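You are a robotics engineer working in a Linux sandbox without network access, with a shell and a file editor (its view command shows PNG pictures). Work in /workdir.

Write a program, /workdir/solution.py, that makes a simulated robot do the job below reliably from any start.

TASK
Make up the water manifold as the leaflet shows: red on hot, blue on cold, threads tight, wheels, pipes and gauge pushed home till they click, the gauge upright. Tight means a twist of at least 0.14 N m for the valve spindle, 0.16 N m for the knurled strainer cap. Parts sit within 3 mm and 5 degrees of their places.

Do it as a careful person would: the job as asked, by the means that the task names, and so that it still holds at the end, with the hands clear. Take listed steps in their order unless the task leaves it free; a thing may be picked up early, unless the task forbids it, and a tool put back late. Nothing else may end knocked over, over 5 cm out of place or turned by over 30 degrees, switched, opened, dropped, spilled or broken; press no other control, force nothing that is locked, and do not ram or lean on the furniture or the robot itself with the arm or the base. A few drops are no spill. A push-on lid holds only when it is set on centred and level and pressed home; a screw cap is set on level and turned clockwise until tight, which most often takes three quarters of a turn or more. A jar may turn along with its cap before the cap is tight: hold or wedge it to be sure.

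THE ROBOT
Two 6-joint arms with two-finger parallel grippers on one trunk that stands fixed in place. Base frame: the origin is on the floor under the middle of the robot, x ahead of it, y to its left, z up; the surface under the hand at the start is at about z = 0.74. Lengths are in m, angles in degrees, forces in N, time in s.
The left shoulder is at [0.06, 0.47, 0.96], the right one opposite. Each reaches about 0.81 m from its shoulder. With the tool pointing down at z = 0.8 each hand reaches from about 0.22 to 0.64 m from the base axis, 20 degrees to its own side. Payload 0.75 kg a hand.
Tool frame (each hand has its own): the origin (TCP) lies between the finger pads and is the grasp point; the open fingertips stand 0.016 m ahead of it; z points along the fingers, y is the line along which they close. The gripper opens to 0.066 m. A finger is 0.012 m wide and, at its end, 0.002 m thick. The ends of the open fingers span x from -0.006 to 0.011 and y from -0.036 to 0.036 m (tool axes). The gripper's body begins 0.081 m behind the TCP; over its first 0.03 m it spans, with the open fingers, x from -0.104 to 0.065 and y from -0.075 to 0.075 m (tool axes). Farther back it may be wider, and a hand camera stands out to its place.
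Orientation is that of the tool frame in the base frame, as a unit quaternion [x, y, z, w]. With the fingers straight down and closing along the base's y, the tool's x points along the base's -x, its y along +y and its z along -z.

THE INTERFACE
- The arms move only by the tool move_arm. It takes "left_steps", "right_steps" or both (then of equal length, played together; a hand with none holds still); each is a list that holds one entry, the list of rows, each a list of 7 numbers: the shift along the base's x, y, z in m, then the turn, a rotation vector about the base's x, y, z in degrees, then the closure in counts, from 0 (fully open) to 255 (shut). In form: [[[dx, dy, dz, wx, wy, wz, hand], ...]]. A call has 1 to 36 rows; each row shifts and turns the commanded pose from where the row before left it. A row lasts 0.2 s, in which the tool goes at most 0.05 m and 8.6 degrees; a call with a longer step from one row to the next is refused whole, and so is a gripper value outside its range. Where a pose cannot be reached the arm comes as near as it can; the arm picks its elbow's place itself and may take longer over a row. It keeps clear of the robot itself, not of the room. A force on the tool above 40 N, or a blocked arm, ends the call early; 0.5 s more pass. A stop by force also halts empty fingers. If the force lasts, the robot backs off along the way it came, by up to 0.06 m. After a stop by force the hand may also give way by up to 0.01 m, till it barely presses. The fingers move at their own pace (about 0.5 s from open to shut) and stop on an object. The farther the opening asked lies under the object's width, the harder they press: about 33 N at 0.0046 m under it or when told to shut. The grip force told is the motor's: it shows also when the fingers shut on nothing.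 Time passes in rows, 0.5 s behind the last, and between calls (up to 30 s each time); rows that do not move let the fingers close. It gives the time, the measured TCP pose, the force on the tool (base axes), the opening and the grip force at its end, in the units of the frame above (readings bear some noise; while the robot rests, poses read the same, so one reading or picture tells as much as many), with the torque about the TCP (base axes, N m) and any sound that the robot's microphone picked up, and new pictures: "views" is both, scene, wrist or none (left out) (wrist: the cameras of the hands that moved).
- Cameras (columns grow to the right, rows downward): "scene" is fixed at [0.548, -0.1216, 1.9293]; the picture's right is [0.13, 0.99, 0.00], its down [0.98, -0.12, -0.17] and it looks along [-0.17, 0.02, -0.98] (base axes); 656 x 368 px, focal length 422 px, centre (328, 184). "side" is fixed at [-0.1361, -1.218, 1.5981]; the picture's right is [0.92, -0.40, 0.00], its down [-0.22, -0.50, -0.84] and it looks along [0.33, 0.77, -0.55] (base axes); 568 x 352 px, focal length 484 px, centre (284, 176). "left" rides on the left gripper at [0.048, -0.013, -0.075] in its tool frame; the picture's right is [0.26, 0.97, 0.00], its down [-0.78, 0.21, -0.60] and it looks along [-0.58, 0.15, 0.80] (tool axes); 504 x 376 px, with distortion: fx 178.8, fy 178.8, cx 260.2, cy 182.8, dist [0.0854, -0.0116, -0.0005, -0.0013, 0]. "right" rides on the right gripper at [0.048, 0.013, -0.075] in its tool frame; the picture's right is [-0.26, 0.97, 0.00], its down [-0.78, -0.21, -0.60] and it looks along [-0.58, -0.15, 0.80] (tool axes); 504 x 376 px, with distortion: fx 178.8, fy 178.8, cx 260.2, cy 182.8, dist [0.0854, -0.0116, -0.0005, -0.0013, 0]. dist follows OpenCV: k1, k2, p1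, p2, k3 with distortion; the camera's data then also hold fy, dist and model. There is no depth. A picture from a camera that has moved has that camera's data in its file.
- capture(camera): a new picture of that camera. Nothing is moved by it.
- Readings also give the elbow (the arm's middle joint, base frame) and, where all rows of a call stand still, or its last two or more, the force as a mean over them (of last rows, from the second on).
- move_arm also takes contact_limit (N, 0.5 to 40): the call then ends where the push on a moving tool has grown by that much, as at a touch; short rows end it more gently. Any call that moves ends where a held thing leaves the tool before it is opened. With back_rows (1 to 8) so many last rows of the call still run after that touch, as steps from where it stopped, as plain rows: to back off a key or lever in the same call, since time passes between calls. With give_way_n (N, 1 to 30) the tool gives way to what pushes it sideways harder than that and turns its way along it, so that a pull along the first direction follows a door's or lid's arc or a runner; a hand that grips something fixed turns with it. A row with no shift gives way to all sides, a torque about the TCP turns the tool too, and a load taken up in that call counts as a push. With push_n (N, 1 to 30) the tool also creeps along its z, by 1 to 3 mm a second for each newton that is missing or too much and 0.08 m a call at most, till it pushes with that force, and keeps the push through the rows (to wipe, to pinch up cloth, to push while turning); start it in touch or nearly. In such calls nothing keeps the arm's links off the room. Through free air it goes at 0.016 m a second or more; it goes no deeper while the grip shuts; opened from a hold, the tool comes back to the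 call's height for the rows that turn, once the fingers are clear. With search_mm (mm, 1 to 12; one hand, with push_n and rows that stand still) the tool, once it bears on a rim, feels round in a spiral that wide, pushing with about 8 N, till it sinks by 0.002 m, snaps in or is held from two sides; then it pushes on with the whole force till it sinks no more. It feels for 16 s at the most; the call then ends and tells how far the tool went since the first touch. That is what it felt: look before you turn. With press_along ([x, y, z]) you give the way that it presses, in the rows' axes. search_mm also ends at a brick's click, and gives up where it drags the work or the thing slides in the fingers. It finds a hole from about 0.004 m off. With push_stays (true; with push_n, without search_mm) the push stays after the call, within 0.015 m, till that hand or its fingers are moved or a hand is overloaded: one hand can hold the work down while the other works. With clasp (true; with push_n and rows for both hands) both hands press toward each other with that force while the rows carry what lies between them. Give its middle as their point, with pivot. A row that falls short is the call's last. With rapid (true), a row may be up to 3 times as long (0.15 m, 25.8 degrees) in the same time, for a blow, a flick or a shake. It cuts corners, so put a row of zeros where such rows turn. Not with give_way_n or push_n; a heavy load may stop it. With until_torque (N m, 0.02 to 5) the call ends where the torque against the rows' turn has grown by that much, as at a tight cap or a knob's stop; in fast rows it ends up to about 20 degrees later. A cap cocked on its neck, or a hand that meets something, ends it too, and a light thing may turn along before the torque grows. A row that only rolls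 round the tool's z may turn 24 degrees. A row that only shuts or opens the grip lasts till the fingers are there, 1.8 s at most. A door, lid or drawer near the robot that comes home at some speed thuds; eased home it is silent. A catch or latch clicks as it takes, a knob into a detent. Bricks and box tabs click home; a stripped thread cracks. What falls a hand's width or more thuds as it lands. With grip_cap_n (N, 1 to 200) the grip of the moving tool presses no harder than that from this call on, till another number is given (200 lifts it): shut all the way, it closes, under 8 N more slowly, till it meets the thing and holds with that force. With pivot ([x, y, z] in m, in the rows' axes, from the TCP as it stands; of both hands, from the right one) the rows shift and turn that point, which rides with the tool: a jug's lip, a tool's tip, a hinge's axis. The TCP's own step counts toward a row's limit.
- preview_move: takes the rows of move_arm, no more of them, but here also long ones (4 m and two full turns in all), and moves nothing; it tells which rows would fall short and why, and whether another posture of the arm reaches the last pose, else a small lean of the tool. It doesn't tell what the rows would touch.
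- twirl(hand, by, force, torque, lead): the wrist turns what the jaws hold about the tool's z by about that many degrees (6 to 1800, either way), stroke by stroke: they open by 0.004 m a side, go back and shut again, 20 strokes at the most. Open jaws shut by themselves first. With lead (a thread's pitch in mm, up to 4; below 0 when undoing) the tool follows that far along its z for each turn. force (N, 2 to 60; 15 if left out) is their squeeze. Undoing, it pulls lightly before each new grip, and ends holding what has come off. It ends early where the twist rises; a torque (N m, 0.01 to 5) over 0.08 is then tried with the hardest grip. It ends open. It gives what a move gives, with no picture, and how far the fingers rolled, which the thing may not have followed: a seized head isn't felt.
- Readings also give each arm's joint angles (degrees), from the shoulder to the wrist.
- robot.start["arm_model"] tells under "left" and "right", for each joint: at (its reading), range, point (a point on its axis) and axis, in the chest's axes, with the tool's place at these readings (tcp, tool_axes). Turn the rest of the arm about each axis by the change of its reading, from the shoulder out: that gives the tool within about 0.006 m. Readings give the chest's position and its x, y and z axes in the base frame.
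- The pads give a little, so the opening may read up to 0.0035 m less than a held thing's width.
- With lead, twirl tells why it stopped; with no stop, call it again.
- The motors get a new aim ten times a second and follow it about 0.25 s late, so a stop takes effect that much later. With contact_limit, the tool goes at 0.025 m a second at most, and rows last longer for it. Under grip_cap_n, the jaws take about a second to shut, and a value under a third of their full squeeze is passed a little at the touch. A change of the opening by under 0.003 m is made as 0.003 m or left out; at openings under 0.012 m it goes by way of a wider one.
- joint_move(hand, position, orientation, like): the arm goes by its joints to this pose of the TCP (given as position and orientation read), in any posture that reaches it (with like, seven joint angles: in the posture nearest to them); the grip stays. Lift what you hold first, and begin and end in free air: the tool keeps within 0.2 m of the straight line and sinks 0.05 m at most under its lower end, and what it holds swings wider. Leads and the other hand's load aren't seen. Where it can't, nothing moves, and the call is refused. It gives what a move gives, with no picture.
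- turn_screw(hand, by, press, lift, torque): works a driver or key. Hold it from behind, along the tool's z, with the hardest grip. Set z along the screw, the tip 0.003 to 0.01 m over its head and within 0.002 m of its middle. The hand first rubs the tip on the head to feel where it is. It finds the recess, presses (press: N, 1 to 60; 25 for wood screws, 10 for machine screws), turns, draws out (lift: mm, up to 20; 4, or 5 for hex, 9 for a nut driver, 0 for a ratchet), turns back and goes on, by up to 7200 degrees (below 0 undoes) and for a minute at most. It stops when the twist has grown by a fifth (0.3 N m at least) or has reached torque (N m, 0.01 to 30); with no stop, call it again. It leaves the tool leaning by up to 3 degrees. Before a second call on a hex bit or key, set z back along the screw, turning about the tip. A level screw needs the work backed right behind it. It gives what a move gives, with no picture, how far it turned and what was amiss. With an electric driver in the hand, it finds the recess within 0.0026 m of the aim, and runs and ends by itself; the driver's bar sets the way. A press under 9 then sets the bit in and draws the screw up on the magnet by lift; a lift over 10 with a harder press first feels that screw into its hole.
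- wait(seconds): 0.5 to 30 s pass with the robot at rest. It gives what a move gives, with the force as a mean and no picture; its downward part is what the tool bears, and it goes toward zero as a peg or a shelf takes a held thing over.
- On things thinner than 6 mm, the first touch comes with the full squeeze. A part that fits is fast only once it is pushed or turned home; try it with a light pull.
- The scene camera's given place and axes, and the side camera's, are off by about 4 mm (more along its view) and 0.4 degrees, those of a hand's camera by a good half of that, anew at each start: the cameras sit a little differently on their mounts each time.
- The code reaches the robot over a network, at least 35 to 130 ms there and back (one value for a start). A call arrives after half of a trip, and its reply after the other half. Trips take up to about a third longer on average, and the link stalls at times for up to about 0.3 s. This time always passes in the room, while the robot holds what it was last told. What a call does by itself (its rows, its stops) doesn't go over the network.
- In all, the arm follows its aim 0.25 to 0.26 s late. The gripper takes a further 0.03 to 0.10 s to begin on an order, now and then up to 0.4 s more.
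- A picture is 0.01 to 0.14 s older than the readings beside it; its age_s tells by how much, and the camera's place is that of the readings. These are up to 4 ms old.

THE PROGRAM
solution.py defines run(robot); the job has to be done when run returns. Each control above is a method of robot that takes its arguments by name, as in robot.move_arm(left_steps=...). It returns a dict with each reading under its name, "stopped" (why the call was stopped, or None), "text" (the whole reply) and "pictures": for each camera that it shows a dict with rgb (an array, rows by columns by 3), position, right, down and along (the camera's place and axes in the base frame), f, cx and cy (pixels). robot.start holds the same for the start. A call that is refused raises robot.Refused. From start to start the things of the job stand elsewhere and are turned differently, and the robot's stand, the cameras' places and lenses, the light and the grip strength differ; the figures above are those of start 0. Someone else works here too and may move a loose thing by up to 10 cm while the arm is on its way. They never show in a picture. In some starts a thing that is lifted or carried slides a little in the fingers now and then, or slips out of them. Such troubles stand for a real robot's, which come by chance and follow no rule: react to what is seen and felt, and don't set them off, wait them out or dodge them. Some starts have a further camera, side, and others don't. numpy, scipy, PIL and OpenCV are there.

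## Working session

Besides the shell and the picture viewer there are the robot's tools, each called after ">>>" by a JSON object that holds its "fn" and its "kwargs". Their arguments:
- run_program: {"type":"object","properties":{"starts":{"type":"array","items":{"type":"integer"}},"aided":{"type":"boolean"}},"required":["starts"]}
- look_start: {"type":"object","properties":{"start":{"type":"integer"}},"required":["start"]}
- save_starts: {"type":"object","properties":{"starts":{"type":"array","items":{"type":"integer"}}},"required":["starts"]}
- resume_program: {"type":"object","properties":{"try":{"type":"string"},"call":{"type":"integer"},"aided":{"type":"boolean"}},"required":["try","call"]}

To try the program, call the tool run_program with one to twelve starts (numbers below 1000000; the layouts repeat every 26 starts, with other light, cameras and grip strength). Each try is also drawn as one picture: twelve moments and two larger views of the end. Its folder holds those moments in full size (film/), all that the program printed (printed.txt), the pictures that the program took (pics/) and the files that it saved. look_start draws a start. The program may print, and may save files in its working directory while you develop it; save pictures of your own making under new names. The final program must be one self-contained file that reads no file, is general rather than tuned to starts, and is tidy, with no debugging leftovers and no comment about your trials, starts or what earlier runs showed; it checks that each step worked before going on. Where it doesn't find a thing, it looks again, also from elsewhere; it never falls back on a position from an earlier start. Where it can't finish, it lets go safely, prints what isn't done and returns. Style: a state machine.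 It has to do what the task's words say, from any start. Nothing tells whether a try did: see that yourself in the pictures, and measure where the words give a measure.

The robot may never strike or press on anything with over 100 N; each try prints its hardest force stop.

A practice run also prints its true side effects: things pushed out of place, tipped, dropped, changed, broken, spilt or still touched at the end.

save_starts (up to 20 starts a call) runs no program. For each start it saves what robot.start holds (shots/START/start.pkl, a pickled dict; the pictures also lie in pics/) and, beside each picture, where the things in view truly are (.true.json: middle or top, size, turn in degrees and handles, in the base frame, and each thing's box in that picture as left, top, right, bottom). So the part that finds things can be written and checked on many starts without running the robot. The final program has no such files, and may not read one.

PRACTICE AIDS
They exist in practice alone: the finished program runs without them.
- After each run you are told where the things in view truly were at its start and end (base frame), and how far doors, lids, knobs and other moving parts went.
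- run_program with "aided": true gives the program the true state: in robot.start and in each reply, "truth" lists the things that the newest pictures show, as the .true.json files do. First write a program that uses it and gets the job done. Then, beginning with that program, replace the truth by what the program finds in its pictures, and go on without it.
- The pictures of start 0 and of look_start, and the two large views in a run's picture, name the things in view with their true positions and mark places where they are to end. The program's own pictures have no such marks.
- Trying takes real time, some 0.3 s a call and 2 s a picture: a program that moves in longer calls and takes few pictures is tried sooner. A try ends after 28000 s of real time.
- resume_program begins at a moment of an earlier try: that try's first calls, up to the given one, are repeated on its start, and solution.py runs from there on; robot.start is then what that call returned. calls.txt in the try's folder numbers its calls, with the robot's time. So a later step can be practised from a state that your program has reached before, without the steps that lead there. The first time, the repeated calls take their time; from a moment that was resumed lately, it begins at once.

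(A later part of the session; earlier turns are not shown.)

```bash
cd /workdir; cat src/m3_shape.py src/m4_vision.py
```

```text
# ---------------------------------------------------------------- shapes (drawn in mm)

def polygon(sides, radius, phase=0.0):
    a = phase * DEG + np.arange(sides) * 2 * np.pi / sides
    return radius * np.c_[np.cos(a), np.sin(a)]


def rectangle(x0, x1, y0, y1):
    return np.array([[x0, y0], [x1, y0], [x1, y1], [x0, y1]], float)


def raised(outline, z):
    return np.c_[outline, np.full(len(outline), z)]


class Solid:
    """An upright cylinder or prism in its own frame. `shows` names the edges that a camera can make out."""

    def __init__(self, z0, z1, section, at=(0, 0, 0), axes=np.eye(3), shows='foot side top', rings=(), tint=None):
        self.frame = Pose(np.array(at) * MM, axes)
        self.z0, self.z1, self.shows, self.tint = z0 * MM, z1 * MM, shows, tint
        self.radius = section * MM if np.isscalar(section) else None
        self.outline = (polygon(12, section) if self.radius else section) * MM
        self.rings = [(r * MM, z * MM) for r, z in rings]

    def planes(self):
        """Twelve side planes and two end planes, as outward normals and offsets."""
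        along = np.roll(self.outline, -1, 0) - self.outline
        normals = np.c_[along[:, 1], -along[:, 0]] / np.linalg.norm(along, axis=1)[:, None]
        sides = np.c_[normals, np.zeros(len(normals)), (normals * self.outline).sum(1)]
        planes = np.vstack([np.resize(sides, (12, 4)), [0, 0, 1, self.z1], [0, 0, -1, -self.z0]])
        normals = planes[:, :3] @ self.frame.R.T
        return np.c_[normals, planes[:, 3] + normals @ self.frame.p]

    def creases(self, step):
        """Points and tangents on the edges that do not depend on where the camera is."""
        found = [np.zeros((0, 6))]
        ends = [z for z, name in ((self.z0, 'foot'), (self.z1, 'top')) if name in self.shows]
        for r, z in self.rings + [(self.radius, z) for z in ends if self.radius]:
            around = polygon(max(12, int(2 * np.pi * r / step)), 1, 3)
            found.append(np.c_[r * around, np.full(len(around), z), -around[:, 1], around[:, 0], 0 * around[:, 0]])
        if not self.radius:
            for a, b in zip(self.outline, np.roll(self.outline, -1, 0)):
                found += [segment(np.r_[a, z], np.r_[b, z], step) for z in ends]
                if 'side' in self.shows:
                    found.append(segment(np.r_[a, self.z0], np.r_[a, self.z1], step))
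        return self.placed(np.vstack(found))

    def silhouette(self, eye, step):
        e = self.frame.local(eye)
        if not self.radius or 'side' not in self.shows or np.hypot(e[0], e[1]) <= self.radius:
            return np.zeros((0, 6))
        spread = np.arccos(self.radius / np.hypot(e[0], e[1]))
        feet = [self.radius * np.array([np.cos(a), np.sin(a)]) for a in (heading(e) - spread, heading(e) + spread)]
        return self.placed(np.vstack([segment(np.r_[f, self.z0], np.r_[f, self.z1], step) for f in feet]))

    def placed(self, samples):
        return np.c_[self.frame.apply(samples[:, :3]), samples[:, 3:] @ self.frame.R.T]

    def core(self):
        ring = np.vstack([0.7 * self.outline[::max(1, len(self.outline) // 6)], [0, 0]])
        return self.frame.apply(np.vstack([raised(ring, z) for z in segment(Z * self.z0, Z * self.z1, 6 * MM)[:, 2]]))

    def corners(self, levels=2):
        return self.frame.apply(np.vstack([raised(self.outline, z) for z in np.linspace(self.z0, self.z1, levels)]))


def segment(a, b, step):
    n = max(1, int(round(norm(b - a) / step)))
    return np.c_[a + (np.arange(n)[:, None] + 0.5) / n * (b - a), np.tile(unit(b - a), (n, 1))]


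def behind(points, eye, planes, margin):
    """Which points lie behind one of the convex bodies, each grown by the margin, as seen from the eye."""
    room = planes[..., 3] + margin - planes[..., :3] @ eye
    rate = ((points - eye) @ planes[..., :3].reshape(-1, 3).T).reshape((len(points),) + room.shape)
    t = room / np.where(np.abs(rate) < 1e-12, 1e-12, rate)
    enter, leave = np.where(rate < 0, t, 0).max(2), np.where(rate >= 0, t, 1).min(2)
    return (np.minimum(leave, 1) > np.maximum(enter, 0)).any(1)


class Shape:
    """A thing made of solids, with the edges that show from a given place."""

    def __init__(self, solids, step=2.0):
        self.solids, self.step = solids, step * MM
        self.planes = np.array([s.planes() for s in solids])
        self.creases = np.vstack([s.creases(self.step) for s in solids])
        self.corners = np.vstack([s.corners() for s in solids])
        self.middle = (self.corners.min(0) + self.corners.max(0)) / 2

    def edges(self, eye):
        samples = np.vstack([self.creases] + [s.silhouette(eye, self.step) for s in self.solids])
        return samples[~behind(samples[:, :3], eye, self.planes, -0.15 * MM)]


TOWARD_ROBOT = rot_y(-np.pi / 2)
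ALONG_BAR = rot_x(-np.pi / 2)
VALVE_Y = (0, -65, -145, -210)
GAUGE_Y, STRAINER_Y = -277, -345
BAR_Z, BOSS_TOP, STRAINER_TOP, OUTLET_X = 45, 78, 89.2, -45.3
PLATE = (-34.6, 44.2, -379.3, 49.5)
PLATE_TOP = 2.8


def manifold_solids():
    solids = [Solid(0, PLATE_TOP, rectangle(*PLATE), shows='top'),
              Solid(BAR_Z, BOSS_TOP - 0.3, 10.9, (0, GAUGE_Y, 0), shows='side', rings=[(10.4, 78), (7.4, 78)]),
              Solid(24, STRAINER_TOP, 19.9, (0, STRAINER_Y, 0), rings=[(12.3, STRAINER_TOP)])]
    for y in VALVE_Y:
        solids += [Solid(BAR_Z, BOSS_TOP - 0.3, 14.9, (0, y, 0), shows='side', rings=[(14.4, 78), (10.55, 78)]),
                   Solid(0, -OUTLET_X, 12.4, (0, y, BAR_Z), TOWARD_ROBOT, 'side top', [(8, -OUTLET_X)]),
                   Solid(39.4, 42, 12.8, (0, y, BAR_Z), TOWARD_ROBOT, 'foot top')]
    for y0, y1 in ((-97, 33), (STRAINER_Y, -115)):
        solids += [Solid(y0, y1, polygon(8, 16), (0, 0, BAR_Z), ALONG_BAR, 'foot side'),
                   Solid(y1 - 2, y1 + 6, polygon(6, 17.5), (0, 0, BAR_Z), ALONG_BAR)]
    solids += [Solid(PLATE_TOP, 37, rectangle(-18, 18, -7.5, 7.5), (0, y, 0), shows='foot side')
               for y in (-32, -178, -308)]
    solids += [Solid(0, PLATE_TOP + 0.2, rectangle(-33.3, -21.5, -20.5, 20.5), (0, y, 0), shows='top')
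               for y in (-35.4, -178.8)]
    return solids


MANIFOLD = Shape(manifold_solids(), 3.5)
BOARD_TOP = 20
BOARD = Shape([Solid(0, BOARD_TOP, rectangle(-100, 100, -90, 90), shows='top')]
              + [Solid(0, BOARD_TOP + 0.2, r, (x, y, 0), shows='top')
                 for x, y, r in ((-66, 0, 9.5), (0, 0, 9.5), (-66, 60, 9.5), (0, 60, 9.5), (70, 50, 6.5))], 5)
CRADLE = Shape([Solid(0, 80, rectangle(-30, 30, -14, 2))], 100)

# A part's origin is the middle of the end that goes in first; its z points back out of the hole.
SPINDLE = Shape([Solid(0.8, 12, 8.9, shows='foot side', tint='brass'),
                 Solid(12, 27, polygon(6, 13.8, 30), tint='steel'),
                 Solid(27, 32, 7.7, shows='side top', tint='steel'),
                 Solid(32, 45.6, 3.4, shows='side top', tint='brass')], 1.5)
WHEEL = Shape([Solid(5, 19.3, polygon(8, 18.85, 22.5), shows='foot top', tint='paint'),
               Solid(0, 22, 7, shows='', tint='paint')], 1.5)
STRAINER = Shape([Solid(0, 53.5, 11.5, shows='foot side', rings=[(10.45, 55)], tint='steel'),
                  Solid(53, 55, 9, shows='', tint='steel')], 1.5)
CAP = Shape([Solid(0, 24, 19.7, shows='foot side', rings=[(18.1, 26)], tint='brass'),
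             Solid(24, 26, 17, shows='', tint='brass')])
GAUGE = Shape([Solid(26.4, 45, 24.85, rings=[(22.35, 45.1)], tint='steel'),
               Solid(0, 26.4, 6.8, shows='')])
PIPE = Shape([Solid(0, 82, 7.5, shows='foot side', tint='paint'), Solid(82, 106, 10.5, tint='steel')], 2.5)

# A finger, slice by slice from its tip: z, from x, to x, inner face, outer face.
FINGER = np.array([[16, -3, 8, 0, 2.5], [8, -5, 10, 0, 5], [0, -7, 12, 0, 7], [-10, -10.5, 15, 0.5, 10],
                   [-20, -14, 18, 1, 13], [-30, -18, 21, 2, 17], [-40, -22, 24.5, 3, 21],
                   [-52, -26, 30, 3.5, 23], [-60, -25, 29, 4, 23], [-81, -19, 22, 4, 23]]) * MM


def finger_points(opening, sign):
    z, x0, x1, y0, y1 = FINGER.T
    return np.vstack([np.c_[x, sign * (y + opening / 2), z] for x in (x0, (x0 + x1) / 2, x1) for y in (y0, y1)])


def finger_planes(opening):
    """Both fingers as convex bodies, for working out what they hide."""
    hull = ConvexHull(finger_points(opening, 1)).equations * [1, 1, 1, -1]
    return np.array([hull, hull * [1, -1, 1, 1]])


def box_points(x0, x1, y0, y1, z0, z1, step=11):
    points = lattice(*(np.linspace(a, b, int((b - a) / step) + 2) for a, b in ((x0, x1), (y0, y1), (z0, z1))))
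    return points[((points == [x0, y0, z0]) | (points == [x1, y1, z1])).any(1)] * MM


def finger_skin():
    rings = []
    for z in np.r_[16, 12, 8, 4, 0, np.arange(-6, -82, -7.5)] * MM:
        x0, x1, y0, y1 = (np.interp(-z, -FINGER[:, 0], column) for column in FINGER.T[1:])
        rings.append(lattice(np.linspace(x0, x1, int((x1 - x0) / (7 * MM)) + 2), [y0, y1], [z]))
        rings.append(lattice([x0, x1], [(y0 + y1) / 2], [z]))
    return np.vstack(rings)


FINGER_SKIN = finger_skin()
FINGERTIPS = lattice([-3, 2.5, 8], [-2.5, 0, 2.5], [16]) * MM
HAND_SKIN = np.vstack([box_points(-18, 15, -75, 75, -104, -81), box_points(15, 45, -28, 28, -101, -84),
                       box_points(42, 65, -23, 23, -96, -72), box_points(-115, -20, -23, 23, -140, -100, 15),
                       box_points(-32, 32, -35, 35, -235, -104, 20)])


def hand_points(opening):
    """Points all over the hand, in the tool frame, and the room that each of them needs."""
    finger = FINGER_SKIN + Y * opening / 2
    need = np.interp(-finger[:, 2], [-4 * MM, 40 * MM], [0.5 * MM, 3.5 * MM])
    return np.vstack([finger, finger * [1, -1, 1], HAND_SKIN]), np.r_[need, need, np.full(len(HAND_SKIN), 5 * MM)]
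# ---------------------------------------------------------------- cameras and edge fitting

def given_pose(picture):
    axes = np.array([picture['right'], picture['down'], picture['along']], float).T
    return Pose(picture['position'], to_matrix(to_vector(axes)))


class View:
    """A picture, the camera's pose and, for a hand camera, the hand that shows in it."""

    def __init__(self, picture, pose, tool=None, opening=None):
        self.rgb = np.asarray(picture['rgb'])
        self.image = self.rgb.astype(np.float32)
        self.pose, self.tool, self.opening = pose, tool, opening
        self.focal = np.array([picture['f'], picture.get('fy', picture['f'])], float)
        self.centre = np.array([picture['cx'], picture['cy']]) - 0.5
        self.lens = np.array(picture.get('dist', np.zeros(5)), float)
        self.fingers = finger_planes(opening) if tool else None

    def project(self, points):
        c = self.pose.local(points)
        x, y = (c[..., i] / np.maximum(c[..., 2], 1e-3) for i in (0, 1))
        k1, k2, p1, p2, _ = self.lens
        r2 = np.minimum(x * x + y * y, 4.0)
        g = 1 + k1 * r2 + k2 * r2 * r2
        bent = np.stack([x * g + 2 * p1 * x * y + p2 * (r2 + 2 * x * x),
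                         y * g + p1 * (r2 + 2 * y * y) + 2 * p2 * x * y], -1)
        return bent * self.focal + self.centre

    def framed(self, points, border=4):
        pixels, size = self.project(points), np.array(self.rgb.shape[1::-1])
        return (self.pose.local(points)[..., 2] > 0.02) & ((pixels > border) & (pixels < size - 1 - border)).all(-1)

    def shows(self, points, others=()):
        """Which points are in the picture and not behind the fingers or the other (shape, pose) pairs."""
        seen = self.framed(points)
        if self.tool and seen.any():
            seen[seen] = ~behind(self.tool.local(points[seen]), self.tool.local(self.pose.p), self.fingers, 0.8 * MM)
        for shape, pose in others:
            if seen.any():
                seen[seen] = ~behind(pose.local(points[seen]), pose.local(self.pose.p), shape.planes, -0.15 * MM)
        return seen

    def outline(self, shape, pose, others=()):
        """The shape's visible edge points and their tangents, in the shape's frame."""
        samples = shape.edges(pose.local(self.pose.p))
        samples = samples[self.shows(pose.apply(samples[:, :3]), others)]
        ray = pose.local(self.pose.p) - samples[:, :3]
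        end_on = np.abs((ray * samples[:, 3:]).sum(1)) > 0.97 * np.linalg.norm(ray, axis=1)
        return samples[~end_on]

    def normals(self, samples, pose):
        points = pose.apply(samples[:, :3])
        pixels = self.project(points)
        t = self.project(points + samples[:, 3:] @ pose.R.T * 1e-4) - pixels
        return points, pixels, t[:, ::-1] * [-1, 1] / np.maximum(np.linalg.norm(t, axis=1), 1e-9)[:, None]

    def sample(self, pixels, image=None):
        pixels = pixels.astype(np.float32)
        return cv2.remap(self.image if image is None else image, pixels[..., 0], pixels[..., 1], cv2.INTER_CUBIC,
                         borderMode=cv2.BORDER_REPLICATE)

    def lookup(self, image, points):
        """The image's values at the pixels where the points show."""
        pixels = np.clip(np.round(self.project(points)).astype(int), 0, np.array(image.shape[::-1]) - 1)
        return image[pixels[..., 1], pixels[..., 0]]

    def nearest_edges(self, pixels, normals, spread):
        """How far along its normal each pixel has the likeliest edge, and how clear that choice is."""
        reach = np.ceil(2.5 * spread + 1)
        t = np.arange(-reach - 0.5, reach + 0.6, 0.5)
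        across = pixels[:, None] + t[:, None] * normals[:, None]
        along = (normals[:, ::-1] * [-0.8, 0.8])[:, None]
        profile = sum(self.sample(across + k * along) for k in (-1, 0, 1)) / 3
        step = np.linalg.norm(profile[:, 2:] - profile[:, :-2], axis=2) / (0.35 + profile[:, 1:-1].mean(2) / 200)
        before, here, after = step[:, :-2], step[:, 1:-1], step[:, 2:]
        place = t[2:-2] + np.clip(0.25 * (before - after) / np.minimum(before - 2 * here + after, -1e-6), -1, 1)
        vote = ((here >= before) & (here > after)) * np.minimum(here, 40) ** 2 * np.exp(-0.5 * (place / spread) ** 2)
        best = np.arange(len(pixels)), vote.argmax(1)
        return place[best], vote[best] / (vote.sum(1) + 72)


def nudged(pose, x):
    return Pose(pose.p + x[:3], to_matrix(x[3:]) @ pose.R)


def difference(pose, base):
    return np.r_[pose.p - base.p, to_vector(pose.R @ base.R.T)]


class Fit:
    """A fitted pose, the share of its edges that the pictures bear out, and what they tell about it."""

    def __init__(self, pose, score=0.0, count=0, information=np.zeros((6, 6))):
        self.pose, self.score, self.count, self.information = pose, score, count, information


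def fit_edges(views, shape, pose, doubt, spreads=(3, 2, 1.5, 1, 1), others=(), expected=None):
    """Moves the pose till the shape's edges lie on those in the views. doubt: covariance about the expected pose."""
    prior, expected = np.linalg.inv(doubt), expected or pose
    for k, spread in enumerate(spreads):
        if k % 3 == 0:
            outlines = [view.outline(shape, pose, others) for view in views]
            if sum(map(len, outlines)) < 12:
                return Fit(pose)
        slopes, gaps, weights = [], [], []
        for view, samples in zip(views, outlines):
            if len(samples):
                points, pixels, normals = view.normals(samples, pose)
                gap, weight = view.nearest_edges(pixels, normals, spread)
                shift = ((view.project(points + 1e-5 * np.eye(3)[:, None]) - pixels) * normals).sum(2).T / 1e-5
                slopes.append(np.c_[shift, np.cross(points - pose.p, shift)])
                gaps.append(gap)
                weights.append(weight)
        slope, gap, weight = np.vstack(slopes), np.concatenate(gaps), np.concatenate(weights)
        x = np.zeros(6)
        for _ in range(4):
            trust = 0.5 * weight / (spread ** 2 + 2.25 * (slope @ x - gap) ** 2)
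            information = slope.T @ (slope * trust[:, None])
            x = np.linalg.solve(information + prior, slope.T @ (trust * gap) - prior @ difference(pose, expected))
        pose = nudged(pose, x)
    return Fit(pose, float(np.mean(weight * (np.abs(slope @ x - gap) < 0.9))), len(gap), information)


def doubt_of(shift, turn, axes=np.eye(3)):
    """Covariance of a pose from its spread along and about the given axes (mm, degrees)."""
    spread = np.r_[np.broadcast_to(shift, 3) * MM, np.broadcast_to(turn, 3) * DEG]
    frame = np.kron(np.eye(2), axes)
    return frame @ np.diag(spread ** 2) @ frame.T


def edge_maps(view, blur):
    """For eight directions, how much the picture changes along that direction rather than across it."""
    smooth = cv2.GaussianBlur(view.image, (0, 0), 0.8)
    gx, gy = cv2.Sobel(smooth, cv2.CV_32F, 1, 0) / 8, cv2.Sobel(smooth, cv2.CV_32F, 0, 1) / 8
    xx, xy, yy = (gx * gx).sum(2), (gx * gy).sum(2), (gy * gy).sum(2)
    size = [np.sqrt(np.maximum(c * c * xx + 2 * c * s * xy + s * s * yy, 0)) for c, s in polygon(16, 1)[:8]]
    return np.array([cv2.GaussianBlur(np.clip((size[k] - size[k - 4]) / 15, -1, 1).astype(np.float32), (0, 0), blur)
                     for k in range(8)])


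def edge_scores(view, maps, samples, pose, moved):
    """How well the edge samples match the picture in each of the moved copies of their points."""
    normals = view.normals(samples, pose)[2]
    direction = np.round(np.arctan2(normals[:, 1], normals[:, 0]) / np.pi * 8).astype(int) % 8
    pixels = np.clip(np.round(view.project(moved)).astype(int), 0, np.array(maps.shape[:0:-1]) - 1)
    return maps[direction, pixels[..., 1], pixels[..., 0]].mean(-1)


def likeliest(view, maps, shape, poses, shifts, others, bonus, count=2):
    """Of all these poses at all these shifts, the few whose edges match the view best."""
    tried = []
    for pose in poses:
        samples = view.outline(shape, pose, others)
        if len(samples) >= 12:
            moved = pose.shifted(shifts)
            scores = edge_scores(view, maps, samples, pose, moved.apply(samples[:, :3])) + bonus(moved)
            tried.append((scores.max(), moved[scores.argmax()]))
    return [pose for _, pose in sorted(tried, key=lambda t: -t[0])[:count]]


class Plan:
    """A view redrawn as seen from straight above, true to scale at one height."""

    def __init__(self, view, z, low, high, cell):
        self.view, self.cell = view, cell
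        xs, ys = (np.arange(low[i], high[i], cell) for i in (0, 1))
        self.points = lattice(xs, ys, [z]).reshape(len(xs), len(ys), 3)
        self.valid = view.framed(self.points, 1)

    def view_of(self, image):
        return np.maximum(self.view.sample(self.view.project(self.points), image), 0)

    def blobs(self, mask, least):
        """The points of each patch of the mask that covers at least that area, the largest first."""
        count, labels, stats, _ = cv2.connectedComponentsWithStats((mask & self.valid).astype(np.uint8))
        found = [self.points[labels == k] for k in range(1, count) if stats[k, 4] * self.cell ** 2 >= least]
        return sorted(found, key=len, reverse=True)


def main_direction(points):
    return np.linalg.svd(points - points.mean(0), full_matrices=False)[2][0]


def disc(radius):
    return cv2.getStructuringElement(cv2.MORPH_ELLIPSE, (2 * int(radius) + 1,) * 2)


# ---------------------------------------------------------------- calibration

TABLE_Z = 0.74
BENCH_LOW, BENCH_HIGH = (0.25, -0.7), (0.78, 0.62)


def find_manifold(view):
    """The manifold's pose from the overhead picture: its brass bar first, then its edges."""
    plan = Plan(view, TABLE_Z + 0.055, BENCH_LOW, BENCH_HIGH, 2 * MM)
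    red, green, blue = cv2.split(plan.view_of(view.image))
    brassy = (green - blue) / (red + 10)
    mask = (brassy > np.median(brassy) + 0.16) & (green > 0.66 * red)
    mask = cv2.morphologyEx(mask.astype(np.uint8), cv2.MORPH_CLOSE, np.ones((1, 19), np.uint8)) > 0
    maps, best = edge_maps(view, 1.0), Fit(None)
    for bar in plan.blobs(mask, 0.002)[:2]:
        axes = rot_z(wrap(heading(main_direction(bar)) - np.pi / 2, np.pi))
        pose = Pose(bar.mean(0) * [1, 1, 0] + axes @ [0, 0.168, TABLE_Z], axes)
        samples = view.outline(MANIFOLD, pose)[::2]
        shifts = lattice(np.arange(-12, 13, 3), np.arange(-120, 121, 3), [0]) * MM @ axes.T
        scores = edge_scores(view, maps, samples, pose, pose.apply(samples[:, :3]) + shifts[:, None])
        fit = fit_edges([view], MANIFOLD, pose.shifted(shifts[scores.argmax()]),
                        doubt_of([8, 8, 0.5], [0.1, 0.1, 3]), (2, 2, 1.5, 1, 1))
        best = max(best, fit, key=lambda f: f.score)
    return best.pose if best.score > 0.25 else None


class Calibration:
    """Joint offsets, hand camera mounts and the manifold's pose, from all that the hands have seen of it."""

    ARM_SPREAD = np.r_[np.radians([1, 1, 1, 4, 4, 4]), [3 * MM] * 3, [0.3 * DEG] * 3]
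    MANIFOLD_SPREAD = np.r_[8 * MM, 8 * MM, 0.7 * MM, 0.02 * DEG, 0.02 * DEG, 0.3 * DEG]

    def __init__(self, arms, manifold):
        self.arms, self.first, self.manifold = arms, manifold, manifold
        self.x = np.zeros(30)
        self.sightings = []

    def span(self, side):
        return slice(6, 18) if side == 'left' else slice(18, 30)

    def camera(self, side, q, given):
        x = self.x[self.span(side)]
        mount = nudged(forward(side, q).inv() @ given, x[6:])
        return forward(side, q + x[:6]) @ mount

    def view(self, arm, picture):
        view = View(picture, self.camera(arm.side, arm.q, given_pose(picture)), arm.tool, arm.opening)
        view.source = arm.side, arm.q.copy(), given_pose(picture)
        return view

    def seen_count(self, side):
        return sum(source[0] == side for source, _, _ in self.sightings)

    def wobble(self, view, shift, turn):
        """Covariance of the manifold's pose that comes of a camera off by so many mm and degrees."""
        lever = np.eye(6)
        lever[:3, 3:] = np.cross(np.eye(3), self.manifold.p - view.pose.p).T
        return lever @ doubt_of(shift, turn) @ lever.T

    def locate(self, view, others):
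        """The manifold's pose as this view has it, which takes out what is left of the arm's error."""
        fit = fit_edges([view], MANIFOLD, self.manifold, self.wobble(view, 1, 0.4), (4, 3, 2, 1.5, 1, 1), others)
        return fit.pose if fit.score > 0.35 and fit.count > 60 else self.manifold

    def guesses(self, view):
        """Poses of the manifold that match the view if the wrist is read up to 8 degrees wrong."""
        samples = view.outline(MANIFOLD, self.manifold)[::3]
        if len(samples) < 20:
            return []
        maps, points = edge_maps(view, 2.0), self.manifold.apply(samples[:, :3])
        turns = Rotation.from_rotvec(lattice(*[np.radians(np.arange(-8, 8.1, 1))] * 3)).as_matrix()
        found = []
        for pivot in (view.pose.p, view.tool.p - view.tool.axis * HAND):
            moved = pivot + (points - pivot) @ turns.transpose(0, 2, 1)
            order = np.argsort(-edge_scores(view, maps, samples, self.manifold, moved))
            found += [self.manifold.turned(turns[k], pivot) for k in order[[0, 6]]]
        return found

    def sight(self, view, others=()):
        """Fits the manifold in a hand camera's view and learns from it."""
        known = self.seen_count(view.source[0])
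        if known < 2:
            fits = [fit_edges([view], MANIFOLD, guess, self.wobble(view, 8, 4), (4, 3, 3, 2, 2, 1.5, 1, 1), others)
                    for guess in [self.manifold] + self.guesses(view)]
            fit = max(fits, key=lambda f: f.score)
        elif known < 5:
            fit = fit_edges([view], MANIFOLD, self.manifold, self.wobble(view, 4, 2), (5, 4, 3, 2, 1.5, 1, 1), others)
        else:
            fit = fit_edges([view], MANIFOLD, self.manifold, self.wobble(view, 1, 0.4), (2.5, 2, 1.5, 1, 1), others)
        if fit.score < 0.42 or fit.count < 120:
            return None
        doubt = np.linalg.inv(fit.information + np.eye(6)) + self.wobble(view, 0.25, 0.08)
        self.sightings.append((view.source, view.pose.inv() @ fit.pose, np.linalg.inv(doubt)))
        self.solve()
        return fit

    def solve(self):
        prior = np.r_[self.MANIFOLD_SPREAD, self.ARM_SPREAD, self.ARM_SPREAD] ** -2
        for k in range(4):
            normal, pull = np.diag(prior), -prior * self.x
            for (side, q, given), seen, weight in self.sightings:
                camera, span = self.camera(side, q, given), self.span(side)
                tool, axes, points = chain(side, q + self.x[span][:6])
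                where = camera @ seen
                slope = np.zeros((6, 30))
                slope[:, :6] = -np.eye(6)
                slope[:, span] = np.vstack([np.c_[np.cross(axes, where.p - points), axes],
                                            np.c_[tool.R.T, np.zeros((3, 3))],
                                            np.c_[np.cross(tool.R.T, where.p - camera.p), tool.R.T]]).T
                miss = difference(where, self.manifold)
                weight = weight / (1 + (k > 1) * miss @ weight @ miss / 40)
                normal += slope.T @ weight @ slope
                pull -= slope.T @ weight @ miss
            self.x += np.linalg.solve(normal, pull)
            self.manifold = nudged(self.first, self.x[:6])
        for side, arm in self.arms.items():
            arm.offset = self.x[self.span(side)][:6].copy()
```

```bash
cd /workdir; cat src/m5_parts.py src/m6_find.py
```

```text
# ---------------------------------------------------------------- the parts and the leaflet's steps

SPINS = np.radians(np.arange(0, 360, 15))
PITCH = 2 * MM
DIAL_UPRIGHT = -90 * DEG


def pad_point(tip=8):
    """The point between the pads, in the tool frame, that lies this many mm from the fingertips."""
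    return np.array([2.5, 0, 16 - tip]) * MM


class Waist:
    """Where the fingers can take a part: at height z, `tip` mm from their ends, up to a lean from its axis."""

    def __init__(self, z, width, tip=8, cost=0.0, lean=180, endwise=False):
        self.centre, self.width, self.pad = Z * z * MM, width * MM, pad_point(tip)
        self.cost, self.lean, self.endwise = cost, lean * DEG, endwise

    def grips(self, axes, costs):
        return Grips(Pose(self.centre - axes @ self.pad, axes), self.width, self.cost + costs)


class Grips:
    """Tool poses in a part's frame, the width that the fingers shut on, and what each pose costs."""

    def __init__(self, grasps, width, costs):
        self.grasps, self.width, self.costs = grasps, width, costs


class Kind:
    """A sort of part.

    rests: (tilt, height of its middle, period of its yaw) for each way it can lie, the usual one first.
    waists: the first serves to fit it, at the given leans and rolls of the hand; the others only to move it.
    entry, home: how deep it goes before it needs a thread or a click, and how deep it ends.
    spins: the turns about its axis that look different.
    """

    def __init__(self, name, shape, rests, waists, leans, entry, home, fixing=None, paint=None, squeeze=200,
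                 spins=(0,), rolls=(0, 180)):
        self.name, self.shape, self.rests, self.waists, self.waist = name, shape, rests, waists, waists[0]
        self.entry, self.home, self.fixing, self.squeeze = entry * MM, home * MM, fixing, squeeze
        self.spins = np.radians(spins)
        lean, roll, azimuth = lattice(np.radians(leans), np.radians(rolls), SPINS).T
        self.grips = self.waist.grips(tool_axes(azimuth, lean, roll), 1.0 * (roll != roll[0]))
        tints = sorted({s.tint for s in shape.solids if s.tint})
        cores = [np.vstack([s.core() for s in shape.solids if s.tint == tint]) for tint in tints]
        self.patches = [(paint if tint == 'paint' else tint, core[::1 + len(core) // 40])
                        for tint, core in zip(tints, cores)]

    def resting(self, rest, places, yaws):
        return Pose(places + Z * rest[1] * MM, rot_z(yaws) @ rot_x(rest[0] * DEG)) @ Pose(-self.shape.middle)


SPINDLES = Kind('spindle', SPINDLE, [(90, 12, 360), (0, 23, 60)],
                [Waist(20, 25), Waist(21, 25, 5, 1.5), Waist(40, 6.8, 5, 3, lean=100),
                 Waist(23, 45.5, 4, 3, endwise=True)],
                range(15, 66, 5), 6, 12.5, 'thread', spins=(0, -15, 15, 30))
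WHEELS = {paint: Kind(f'{paint} wheel', WHEEL, [(0, 11, 45), (90, 18, 360)], [Waist(13, 36.5), Waist(15.5, 36.5, 5, 2)],
                      range(15, 56, 5), 9, 12.5, 'click', paint, spins=(0, -15, 15))
          for paint in ('red', 'blue')}
STRAINERS = Kind('strainer', STRAINER, [(0, 27.5, 0), (90, 11.5, 360)], [Waist(48, 22), Waist(38, 22)],
                 range(15, 51, 5), 29, 39.7, squeeze=20)
CAPS = Kind('cap', CAP, [(0, 13, 0), (90, 19.7, 360)], [Waist(17, 38.5), Waist(13, 38.5)],
            range(15, 51, 5), 9.5, 14.7, 'thread')
GAUGES = Kind('gauge', GAUGE, [(0, 22.5, 0), (90, 24.8, 360), (180, 22.5, 0)], [Waist(36, 48.6), Waist(39, 48.6, 6, 1.5)],
              range(15, 56, 5), 9, 14, 'click')
PIPES = {paint: Kind(f'{paint} pipe', PIPE, [(90, 12, 360)], [Waist(94, 20), Waist(50, 15, 6, 1, lean=140)],
                     range(55, 91, 5), 14, 18, 'click', paint, rolls=(180,))
         for paint in ('red', 'blue')}
STEM_TOP, STRAINER_PROUD = 111.5, 104.5
COLLAR = {SPINDLES: 25.5 * MM, CAPS: 17 * MM, GAUGES: 36 * MM}


class Job:
    """One part to be fitted. Its seat is the mouth that the part goes into, in the manifold's frame."""

    def __init__(self, name, kind, mouth, axes=np.eye(3), after=None):
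        self.name, self.kind, self.after = name, kind, after
        self.seat = Pose(np.array(mouth) * MM, axes)
        self.pose = None
        self.locked = self.done = False
        self.effort = 0

    def at(self, depth, spin=0.0):
        return self.seat @ Pose(-Z * np.asarray(depth)[..., None], rot_z(spin))


def leaflet_jobs(manifold):
    """The leaflet's steps. Within a step the middle of the bench comes first, so the hands work over bare seats."""
    valves = sorted(zip(range(1, 5), VALVE_Y, ('red', 'red', 'blue', 'blue')),
                    key=lambda valve: abs(manifold.apply(Y * valve[1] * MM)[1]))
    spindles = [Job(f'spindle {n}', SPINDLES, (0, y, BOSS_TOP)) for n, y, _ in valves]
    wheels = [Job(f'{paint} wheel {n}', WHEELS[paint], (0, y, STEM_TOP), after=spindle)
              for (n, y, paint), spindle in zip(valves, spindles)]
    strainer = Job('strainer', STRAINERS, (0, STRAINER_Y, STRAINER_TOP))
    cap = Job('strainer cap', CAPS, (0, STRAINER_Y, STRAINER_PROUD), after=strainer)
    gauge = Job('gauge', GAUGES, (0, GAUGE_Y, BOSS_TOP))
    pipes = [Job(f'{paint} pipe {n}', PIPES[paint], (OUTLET_X, y, BAR_Z), TOWARD_ROBOT) for n, y, paint in valves]
    return spindles + wheels + [strainer, cap, gauge] + pipes


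class Part:
    """A loose part. It is sure once a hand's camera has seen it from near."""

    def __init__(self, kind, pose, score, sure):
        self.kind, self.pose, self.score, self.sure = kind, pose, score, sure
        self.looked_from, self.failed_grips = [], []

    @property
    def middle(self):
        return self.pose.apply(self.kind.shape.middle)


class Bench:
    """What is known to stand on the bench."""

    def __init__(self, calibration):
        self.calibration = calibration
        self.jobs = leaflet_jobs(calibration.manifold)
        self.board = None
        self.leaflet, self.rack, self.loose = [], [], []

    @property
    def manifold(self):
        return self.calibration.manifold

    def assembly(self, without=None):
        fitted = [(job.kind.shape, self.manifold @ job.pose) for job in self.jobs if job.pose and job is not without]
        return [(MANIFOLD, self.manifold)] + fitted

    def things(self, without=None):
        loose = [(part.kind.shape, part.pose) for part in self.loose if part is not without]
        board = [(BOARD, self.board)] if self.board else []
        return self.assembly(without) + self.leaflet + self.rack + board + loose

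    def dropped(self, places):
        """The places, brought down onto the table, the board or the manifold's plate."""
        height = np.zeros(places.shape[:-1])
        for pose, shape in ((self.manifold, MANIFOLD), (self.board, BOARD)):
            if pose:
                base, xy = shape.solids[0], pose.local(places)[..., :2]
                height[((xy > base.outline.min(0)) & (xy < base.outline.max(0))).all(-1)] = base.z1
        return places * [1, 1, 0] + Z * (TABLE_Z + height)[..., None]

    def wanted(self):
        return Counter(job.kind for job in self.jobs if not job.pose)

    def missing(self):
        """The kinds of which fewer parts are surely found than are still to be fitted."""
        return self.wanted() - Counter(part.kind for part in self.loose if part.sure)

    def candidates(self, kind):
        """The loose parts of this kind that are best seen, as many as are wanted."""
        parts = [part for part in self.loose if part.kind is kind]
        return sorted(parts, key=lambda part: -part.score)[:self.wanted()[kind]]

    def forecast(self, part):
        """What will stand on the bench beside this part when the last of its kind is due."""
        last = max(i for i, job in enumerate(self.jobs) if job.kind is part.kind)
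        return self.things(part) + [(job.kind.shape, self.manifold @ job.at(job.kind.home)) for job in self.jobs[:last]]

    def note(self, found):
        """Enters newly seen parts in place of what was known to lie there, unless that is the surer."""
        for part in found:
            rivals = [old for old in self.loose if norm((old.middle - part.middle)[:2]) < 20 * MM]
            if part.sure or not any(old.sure or old.score > part.score for old in rivals):
                part.looked_from = [eye for old in rivals for eye in old.looked_from]
                part.failed_grips = [axes for old in rivals for axes in old.failed_grips]
                self.loose = [old for old in self.loose if old not in rivals] + [part]
# ---------------------------------------------------------------- finding things

UNKNOWN = 0.5
SURE, NEAR, FAR = 0.45, 0.24, 0.33


def ramp(x, low, high):
    return np.clip((x - low) / (high - low), 0, 1)


def cover(view, clouds, grow=0):
    """The pixels covered by the convex bodies that these clouds of points outline."""
    mask = np.zeros(view.rgb.shape[:2], np.uint8)
    for points in clouds:
        points = points[view.pose.local(points)[:, 2] > 8 * MM]
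        if len(points) > 2:
            cv2.fillConvexPoly(mask, cv2.convexHull(np.round(view.project(points)).astype(np.int32)), 1)
    return cv2.dilate(mask, disc(grow)) > 0


def clouds_of(solids, pose):
    return [pose.apply(solid.corners(4)) for solid in solids]


def bench_places(cell):
    return lattice(*(np.arange(low, high, cell) for low, high in zip(BENCH_LOW, BENCH_HIGH)), [TABLE_Z])


def tint_maps(view):
    """How much each pixel looks like each material, judged against the colour of the bench's wood."""
    red, green, blue = cv2.split(np.log(cv2.GaussianBlur(view.image, (0, 0), 0.6) + 8))
    places = bench_places(6 * MM)
    columns, rows = (np.unique(view.project(places[view.shows(places)]) // 4, axis=0).astype(int) * 4).T
    u, v = (c - np.median(c[rows, columns]) if len(rows) else c for c in (red - green, blue - green))
    maps = {'red': ramp(u, 0.2, 0.4) * ramp(v, -0.4, -0.2), 'blue': ramp(v, 0.38, 0.55),
            'brass': ramp(-u - v, 0.05, 0.15) * ramp(-v, -0.3, -0.15)}
    maps['steel'] = ramp(0.86 * v - 0.5 * u, 0.07, 0.2) * (1 - np.maximum.reduce(list(maps.values())))
    return maps


class Search:
    """Looks for loose parts in one view: by their colours first, then by their edges."""

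    def __init__(self, view, bench):
        self.view, self.bench, self.others = view, bench, bench.assembly()
        self.edges, self.tints = edge_maps(view, 1.0), tint_maps(view)
        known = clouds_of(MANIFOLD.solids[1:], bench.manifold)
        for shape, pose in self.others[1:] + bench.leaflet:
            known += clouds_of(shape.solids, pose)
        if view.tool:
            known += [view.tool.apply((FINGER_SKIN + Y * view.opening / 2) * [1, sign, 1]) for sign in (1, -1)]
        hidden = cover(view, known, 1)
        hidden[[0, -1]] = hidden[:, [0, -1]] = True
        self.tints['steel'][cover(view, clouds_of(MANIFOLD.solids[:1], bench.manifold), 1)] = UNKNOWN
        for tint in self.tints.values():
            tint[hidden] = UNKNOWN

    def colour(self, kind, poses):
        shares = [self.view.lookup(self.tints[tint], poses.apply(points)).mean(-1) for tint, points in kind.patches]
        return np.prod(shares, 0) ** (1 / len(shares))

    def seeds(self, kind, rest, places):
        """The few poses at these places whose colours match best, and stand out from what is around them."""
        tinted, up = np.maximum.reduce([self.tints[tint] for tint, _ in kind.patches]), Z * rest[1] * MM
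        places = places[self.view.lookup(cv2.dilate(tinted, disc(4)), places + up) > UNKNOWN + 0.1]
        yaws = np.radians(np.arange(0, 360 if rest[0] == 90 else 1, 10 if kind.shape is PIPE else 20))
        scores = np.array([self.colour(kind, kind.resting(rest, places, yaw)) for yaw in yaws])
        halo = raised(polygon(12, np.abs(kind.shape.corners[:, 0]).max() + 14 * MM), 0)
        around = self.view.lookup(tinted, (places + up)[:, None] + halo).mean(1)
        rank, found = (scores.max(0) > UNKNOWN + 0.03) * (scores.max(0) - 0.7 * around), []
        while len(rank) and rank.max() > 0.2 and len(found) < (10 if kind.shape is SPINDLE else 5):
            k = rank.argmax()
            found.append(kind.resting(rest, places[k], yaws[scores[:, k].argmax()]))
            rank[np.linalg.norm(places - places[k], axis=1) < 0.02] = 0
        return found

    def refine(self, kind, pose, reach, turns):
        """The part that matches best within that reach of the pose and at these turns from it."""
        view, shape, middle = self.view, kind.shape, pose.apply(kind.shape.middle)
        distance = norm(middle - view.pose.p)
        steps = np.linspace(-reach, reach, 2 * int(reach * view.focal[0] / distance) + 3)
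        poses = [pose.turned(rot_z(turn * DEG), middle) for turn in turns]
        found = Part(kind, pose, 0.0, False)
        for start in likeliest(view, self.edges, shape, poses, lattice(steps, steps, [0]), self.others,
                               lambda moved: 0.5 * self.colour(kind, moved), 2 + len(poses) // 9):
            doubt = doubt_of([3, 3, 1.5 if shape is PIPE else 0.7], [0.7, 0.7, 6])
            fit = fit_edges([view], shape, start, doubt, (2, 1.5, 1, 1), self.others)
            share = min(1.0, fit.count / (0.6 * len(shape.edges(start.local(view.pose.p)))))
            score = fit.score * np.sqrt(self.colour(kind, fit.pose) * share)
            if score > found.score:
                whole = view.framed(fit.pose.apply(shape.corners)).mean() > 0.95
                found = Part(kind, fit.pose, float(score), score > SURE and distance < NEAR and whole)
        return found

    def turns(self, kind, pose):
        if abs(pose.axis[2]) > 0.7:
            return kind.spins / DEG
        if kind.shape is PIPE:
            return [-5, 0, 5, 175, 180, 185]
        return range(0, 360, 20 if self.view.tool else 30)

    def plain(self, part):
        """Whether the part would show well in this view."""
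        others = self.others + [(other.kind.shape, other.pose) for other in self.bench.loose
                                if other.sure and other is not part]
        points = part.pose.apply(np.vstack([points for _, points in part.kind.patches]))
        return norm(part.middle - self.view.pose.p) < NEAR and self.view.shows(points, others).mean() > 0.8

    def parts(self, kinds, least, tumbled):
        places, known = bench_places(4 * MM), [part for part in self.bench.loose if part.kind in kinds]
        if self.view.tool:
            places = places[np.linalg.norm(places - self.view.pose.p, axis=1) < FAR]
            known = [part for part in known if norm(part.middle - self.view.pose.p) < FAR]
        places = self.bench.dropped(places[self.view.framed(places)])
        seeds = [(part.kind, part.pose) for part in known]
        for kind in kinds:
            for rest in kind.rests if tumbled else kind.rests[:1]:
                seeds += [(kind, seed) for seed in self.seeds(kind, rest, places)]
        found = [self.refine(kind, seed, 6 * MM, self.turns(kind, seed)) for kind, seed in seeds]
        kept, taken = [], np.zeros(self.view.rgb.shape[:2], bool)
        for part in sorted(found, key=lambda p: -p.score):
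            own = cover(self.view, clouds_of(part.kind.shape.solids, part.pose))
            if part.score > least and own.any() and taken[own].mean() < 0.45:
                kept.append(part)
                taken |= own
        return kept


def find_board(view, manifold):
    """The drilled board's pose from the overhead picture: its dark holes first, then its edges."""
    places = bench_places(3 * MM)
    holes = places[:, None] + np.array([s.frame.p + Z * s.z1 for s in BOARD.solids[1:]]) @ manifold.R.T
    grey = cv2.blur(cv2.cvtColor(view.rgb, cv2.COLOR_RGB2GRAY), (3, 3))
    darkness = view.lookup(1 - grey / (cv2.medianBlur(grey, 15) + 1.0), holes)
    pose = Pose(places[np.clip(darkness, 0, 0.4).sum(1).argmax()], manifold.R)
    fit = fit_edges([view], BOARD, pose, doubt_of([5, 5, 0.1], [0.1, 0.1, 2]))
    return fit.pose if fit.score > 0.2 else None


def find_leaflet(view, manifold):
    """A wedge that holds the leaflet, which stands behind the manifold and leans away from it."""
    plan = Plan(view, TABLE_Z, (manifold.p[0] + 0.05, BENCH_LOW[1] + 0.1), (1.0, BENCH_HIGH[1]), 3 * MM)
    paper = plan.view_of(tint_maps(view)['steel']) > 0.3
    paper = cv2.morphologyEx(paper.astype(np.uint8), cv2.MORPH_OPEN, disc(2))
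    paper = cv2.morphologyEx(cv2.morphologyEx(paper, cv2.MORPH_CLOSE, disc(3)), cv2.MORPH_OPEN, disc(11))
    for sheet in sorted(plan.blobs(paper > 0, 0.008), key=lambda blob: norm(blob.mean(0) - manifold.p))[:1]:
        hull = sheet[ConvexHull(sheet[:, :2]).vertices]
        sides = np.roll(hull, -1, 0) - hull
        foot = sides[np.argmax(-sides[:, 1] * (np.abs(sides[:, 0]) < 0.6 * np.abs(sides[:, 1])))]
        axes = rot_z(heading(foot) + np.pi / 2)
        low, high = (hull @ axes).min(0), (hull @ axes).max(0)
        wedge = Solid(0, (high[1] - low[1]) / MM, np.array([[0., 0], [130, -265], [200, 0]]), axes=ALONG_BAR)
        return [(Shape([wedge], 500), Pose(axes @ low, axes))]
    return []


def find_held(view, kind, expected, others):
    """The fit of a part in the fingers, where it may have slid or pivoted."""
    tool, shape, maps = view.tool, kind.shape, edge_maps(view, 1.2)
    pad = tool.apply(pad_point())
    poses = [(expected @ Pose(R=rot_z(spin))).turned(to_matrix(tool.R[:, 1] * pivot * DEG), pad)
             for spin in kind.spins for pivot in range(-30, 31, 6)]
    shifts = lattice(np.arange(-12, 13, 1.5), [0], np.arange(-12, 13, 1.5)) * MM @ tool.R.T
    starts = likeliest(view, maps, shape, poses, shifts, others,
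                       lambda moved: -5 * np.linalg.norm(moved.p - expected.p, axis=1))
    doubt = doubt_of([2, 2, 2], [3, 4, 3], tool.R)
    kept = fit_edges([view], shape, expected, doubt, (3, 2, 1.5, 1, 1, 1), others)
    slid = max((fit_edges([view], shape, start, doubt, (2, 1.5, 1, 1), others) for start in starts),
               key=lambda fit: fit.score, default=kept)
    return slid if slid.score > kept.score + 0.06 else kept


def steadied(pose, gripped, shape, eye):
    """A picture tells least along its line of sight; there the part is taken to stand where it was gripped."""
    middle = pose.apply(shape.middle)
    sight, weight = unit(middle - eye), np.linalg.inv(doubt_of([0.6, 0.6, 2], 1, pose.R)[:3, :3])
    shift = sight @ weight @ (gripped.apply(shape.middle) - middle) / (sight @ weight @ sight + (1.5 * MM) ** -2)
    return pose.shifted(sight * np.clip(shift, -2.5 * MM, 2.5 * MM))


def find_seated(view, job, manifold, others):
    """The fit of the job's part in its seat, at whatever depth it stands."""
    kind, seat = job.kind, manifold @ job.seat
    poses = [manifold @ job.pose @ Pose(R=rot_z(spin)) for spin in kind.spins]
    shifts = np.arange(-8, 8.1, 1)[:, None] * MM * seat.axis
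    starts = likeliest(view, edge_maps(view, 1.0), kind.shape, poses, shifts, others, lambda moved: 0)
    doubt = doubt_of([1, 1, 3], [1.5, 1.5, 6], seat.R)
    return max((fit_edges([view], kind.shape, start, doubt, (2, 1.5, 1, 1), others) for start in starts),
               key=lambda fit: fit.score, default=Fit(None))


def dial_marks():
    """Points on the needle, and on all that is printed on the dial, in the gauge's frame."""
    rays = np.array([[np.cos(a), np.sin(a)] for a in np.radians([225, 157.5, 90, 22.5, -45])])
    needle = np.arange(2, 17)[:, None] * rays[0]
    ticks = np.vstack([r * rays for r in (17.5, 18.2, 19, 19.7, 20.4)])
    figures = np.vstack([11.7 * rays + shift for shift in polygon(4, 1.2)] + [lattice(range(-5, 6, 2), [-14])])
    return raised(needle, 45.1) * MM, raised(np.vstack([needle, ticks, figures]), 45.1) * MM


def read_dial(view, pose):
    """The gauge's pose, spun about its axis till the print on its dial matches; None if that is not clear."""
    needle, marks = dial_marks()
    red, green, _ = cv2.split(np.log(cv2.GaussianBlur(view.image, (0, 0), 0.6) + 8))
    tries = lattice(np.arange(0, 360, 1.0), *[np.arange(-1.5, 1.6, 0.5)] * 2, [0])
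    poses = pose @ Pose(tries[:, 1:] * MM, rot_z(tries[:, 0] * DEG))
    face = pose.apply(raised(np.vstack([polygon(24, r) for r in (6, 10, 14, 18)]), 45.1) * MM)
    if view.shows(face).mean() < 0.8:
        return None
    white = np.percentile(view.sample(view.project(face)[None], green), 70)
    ink, redness = np.clip(white - green, 0, 0.35), red - green
    scores = (view.sample(view.project(poses.apply(marks)), ink).mean(1)
              + 0.5 * view.sample(view.project(poses.apply(needle)), redness).mean(1))
    best = scores.argmax()
    rival = scores[np.abs(wrap(tries[:, 0] - tries[best, 0], 360)) > 15].max()
    if scores[best] - rival < 0.2 * (scores[best] - np.median(scores)):
        return None
    return Pose(pose.p, poses.R[best])
```

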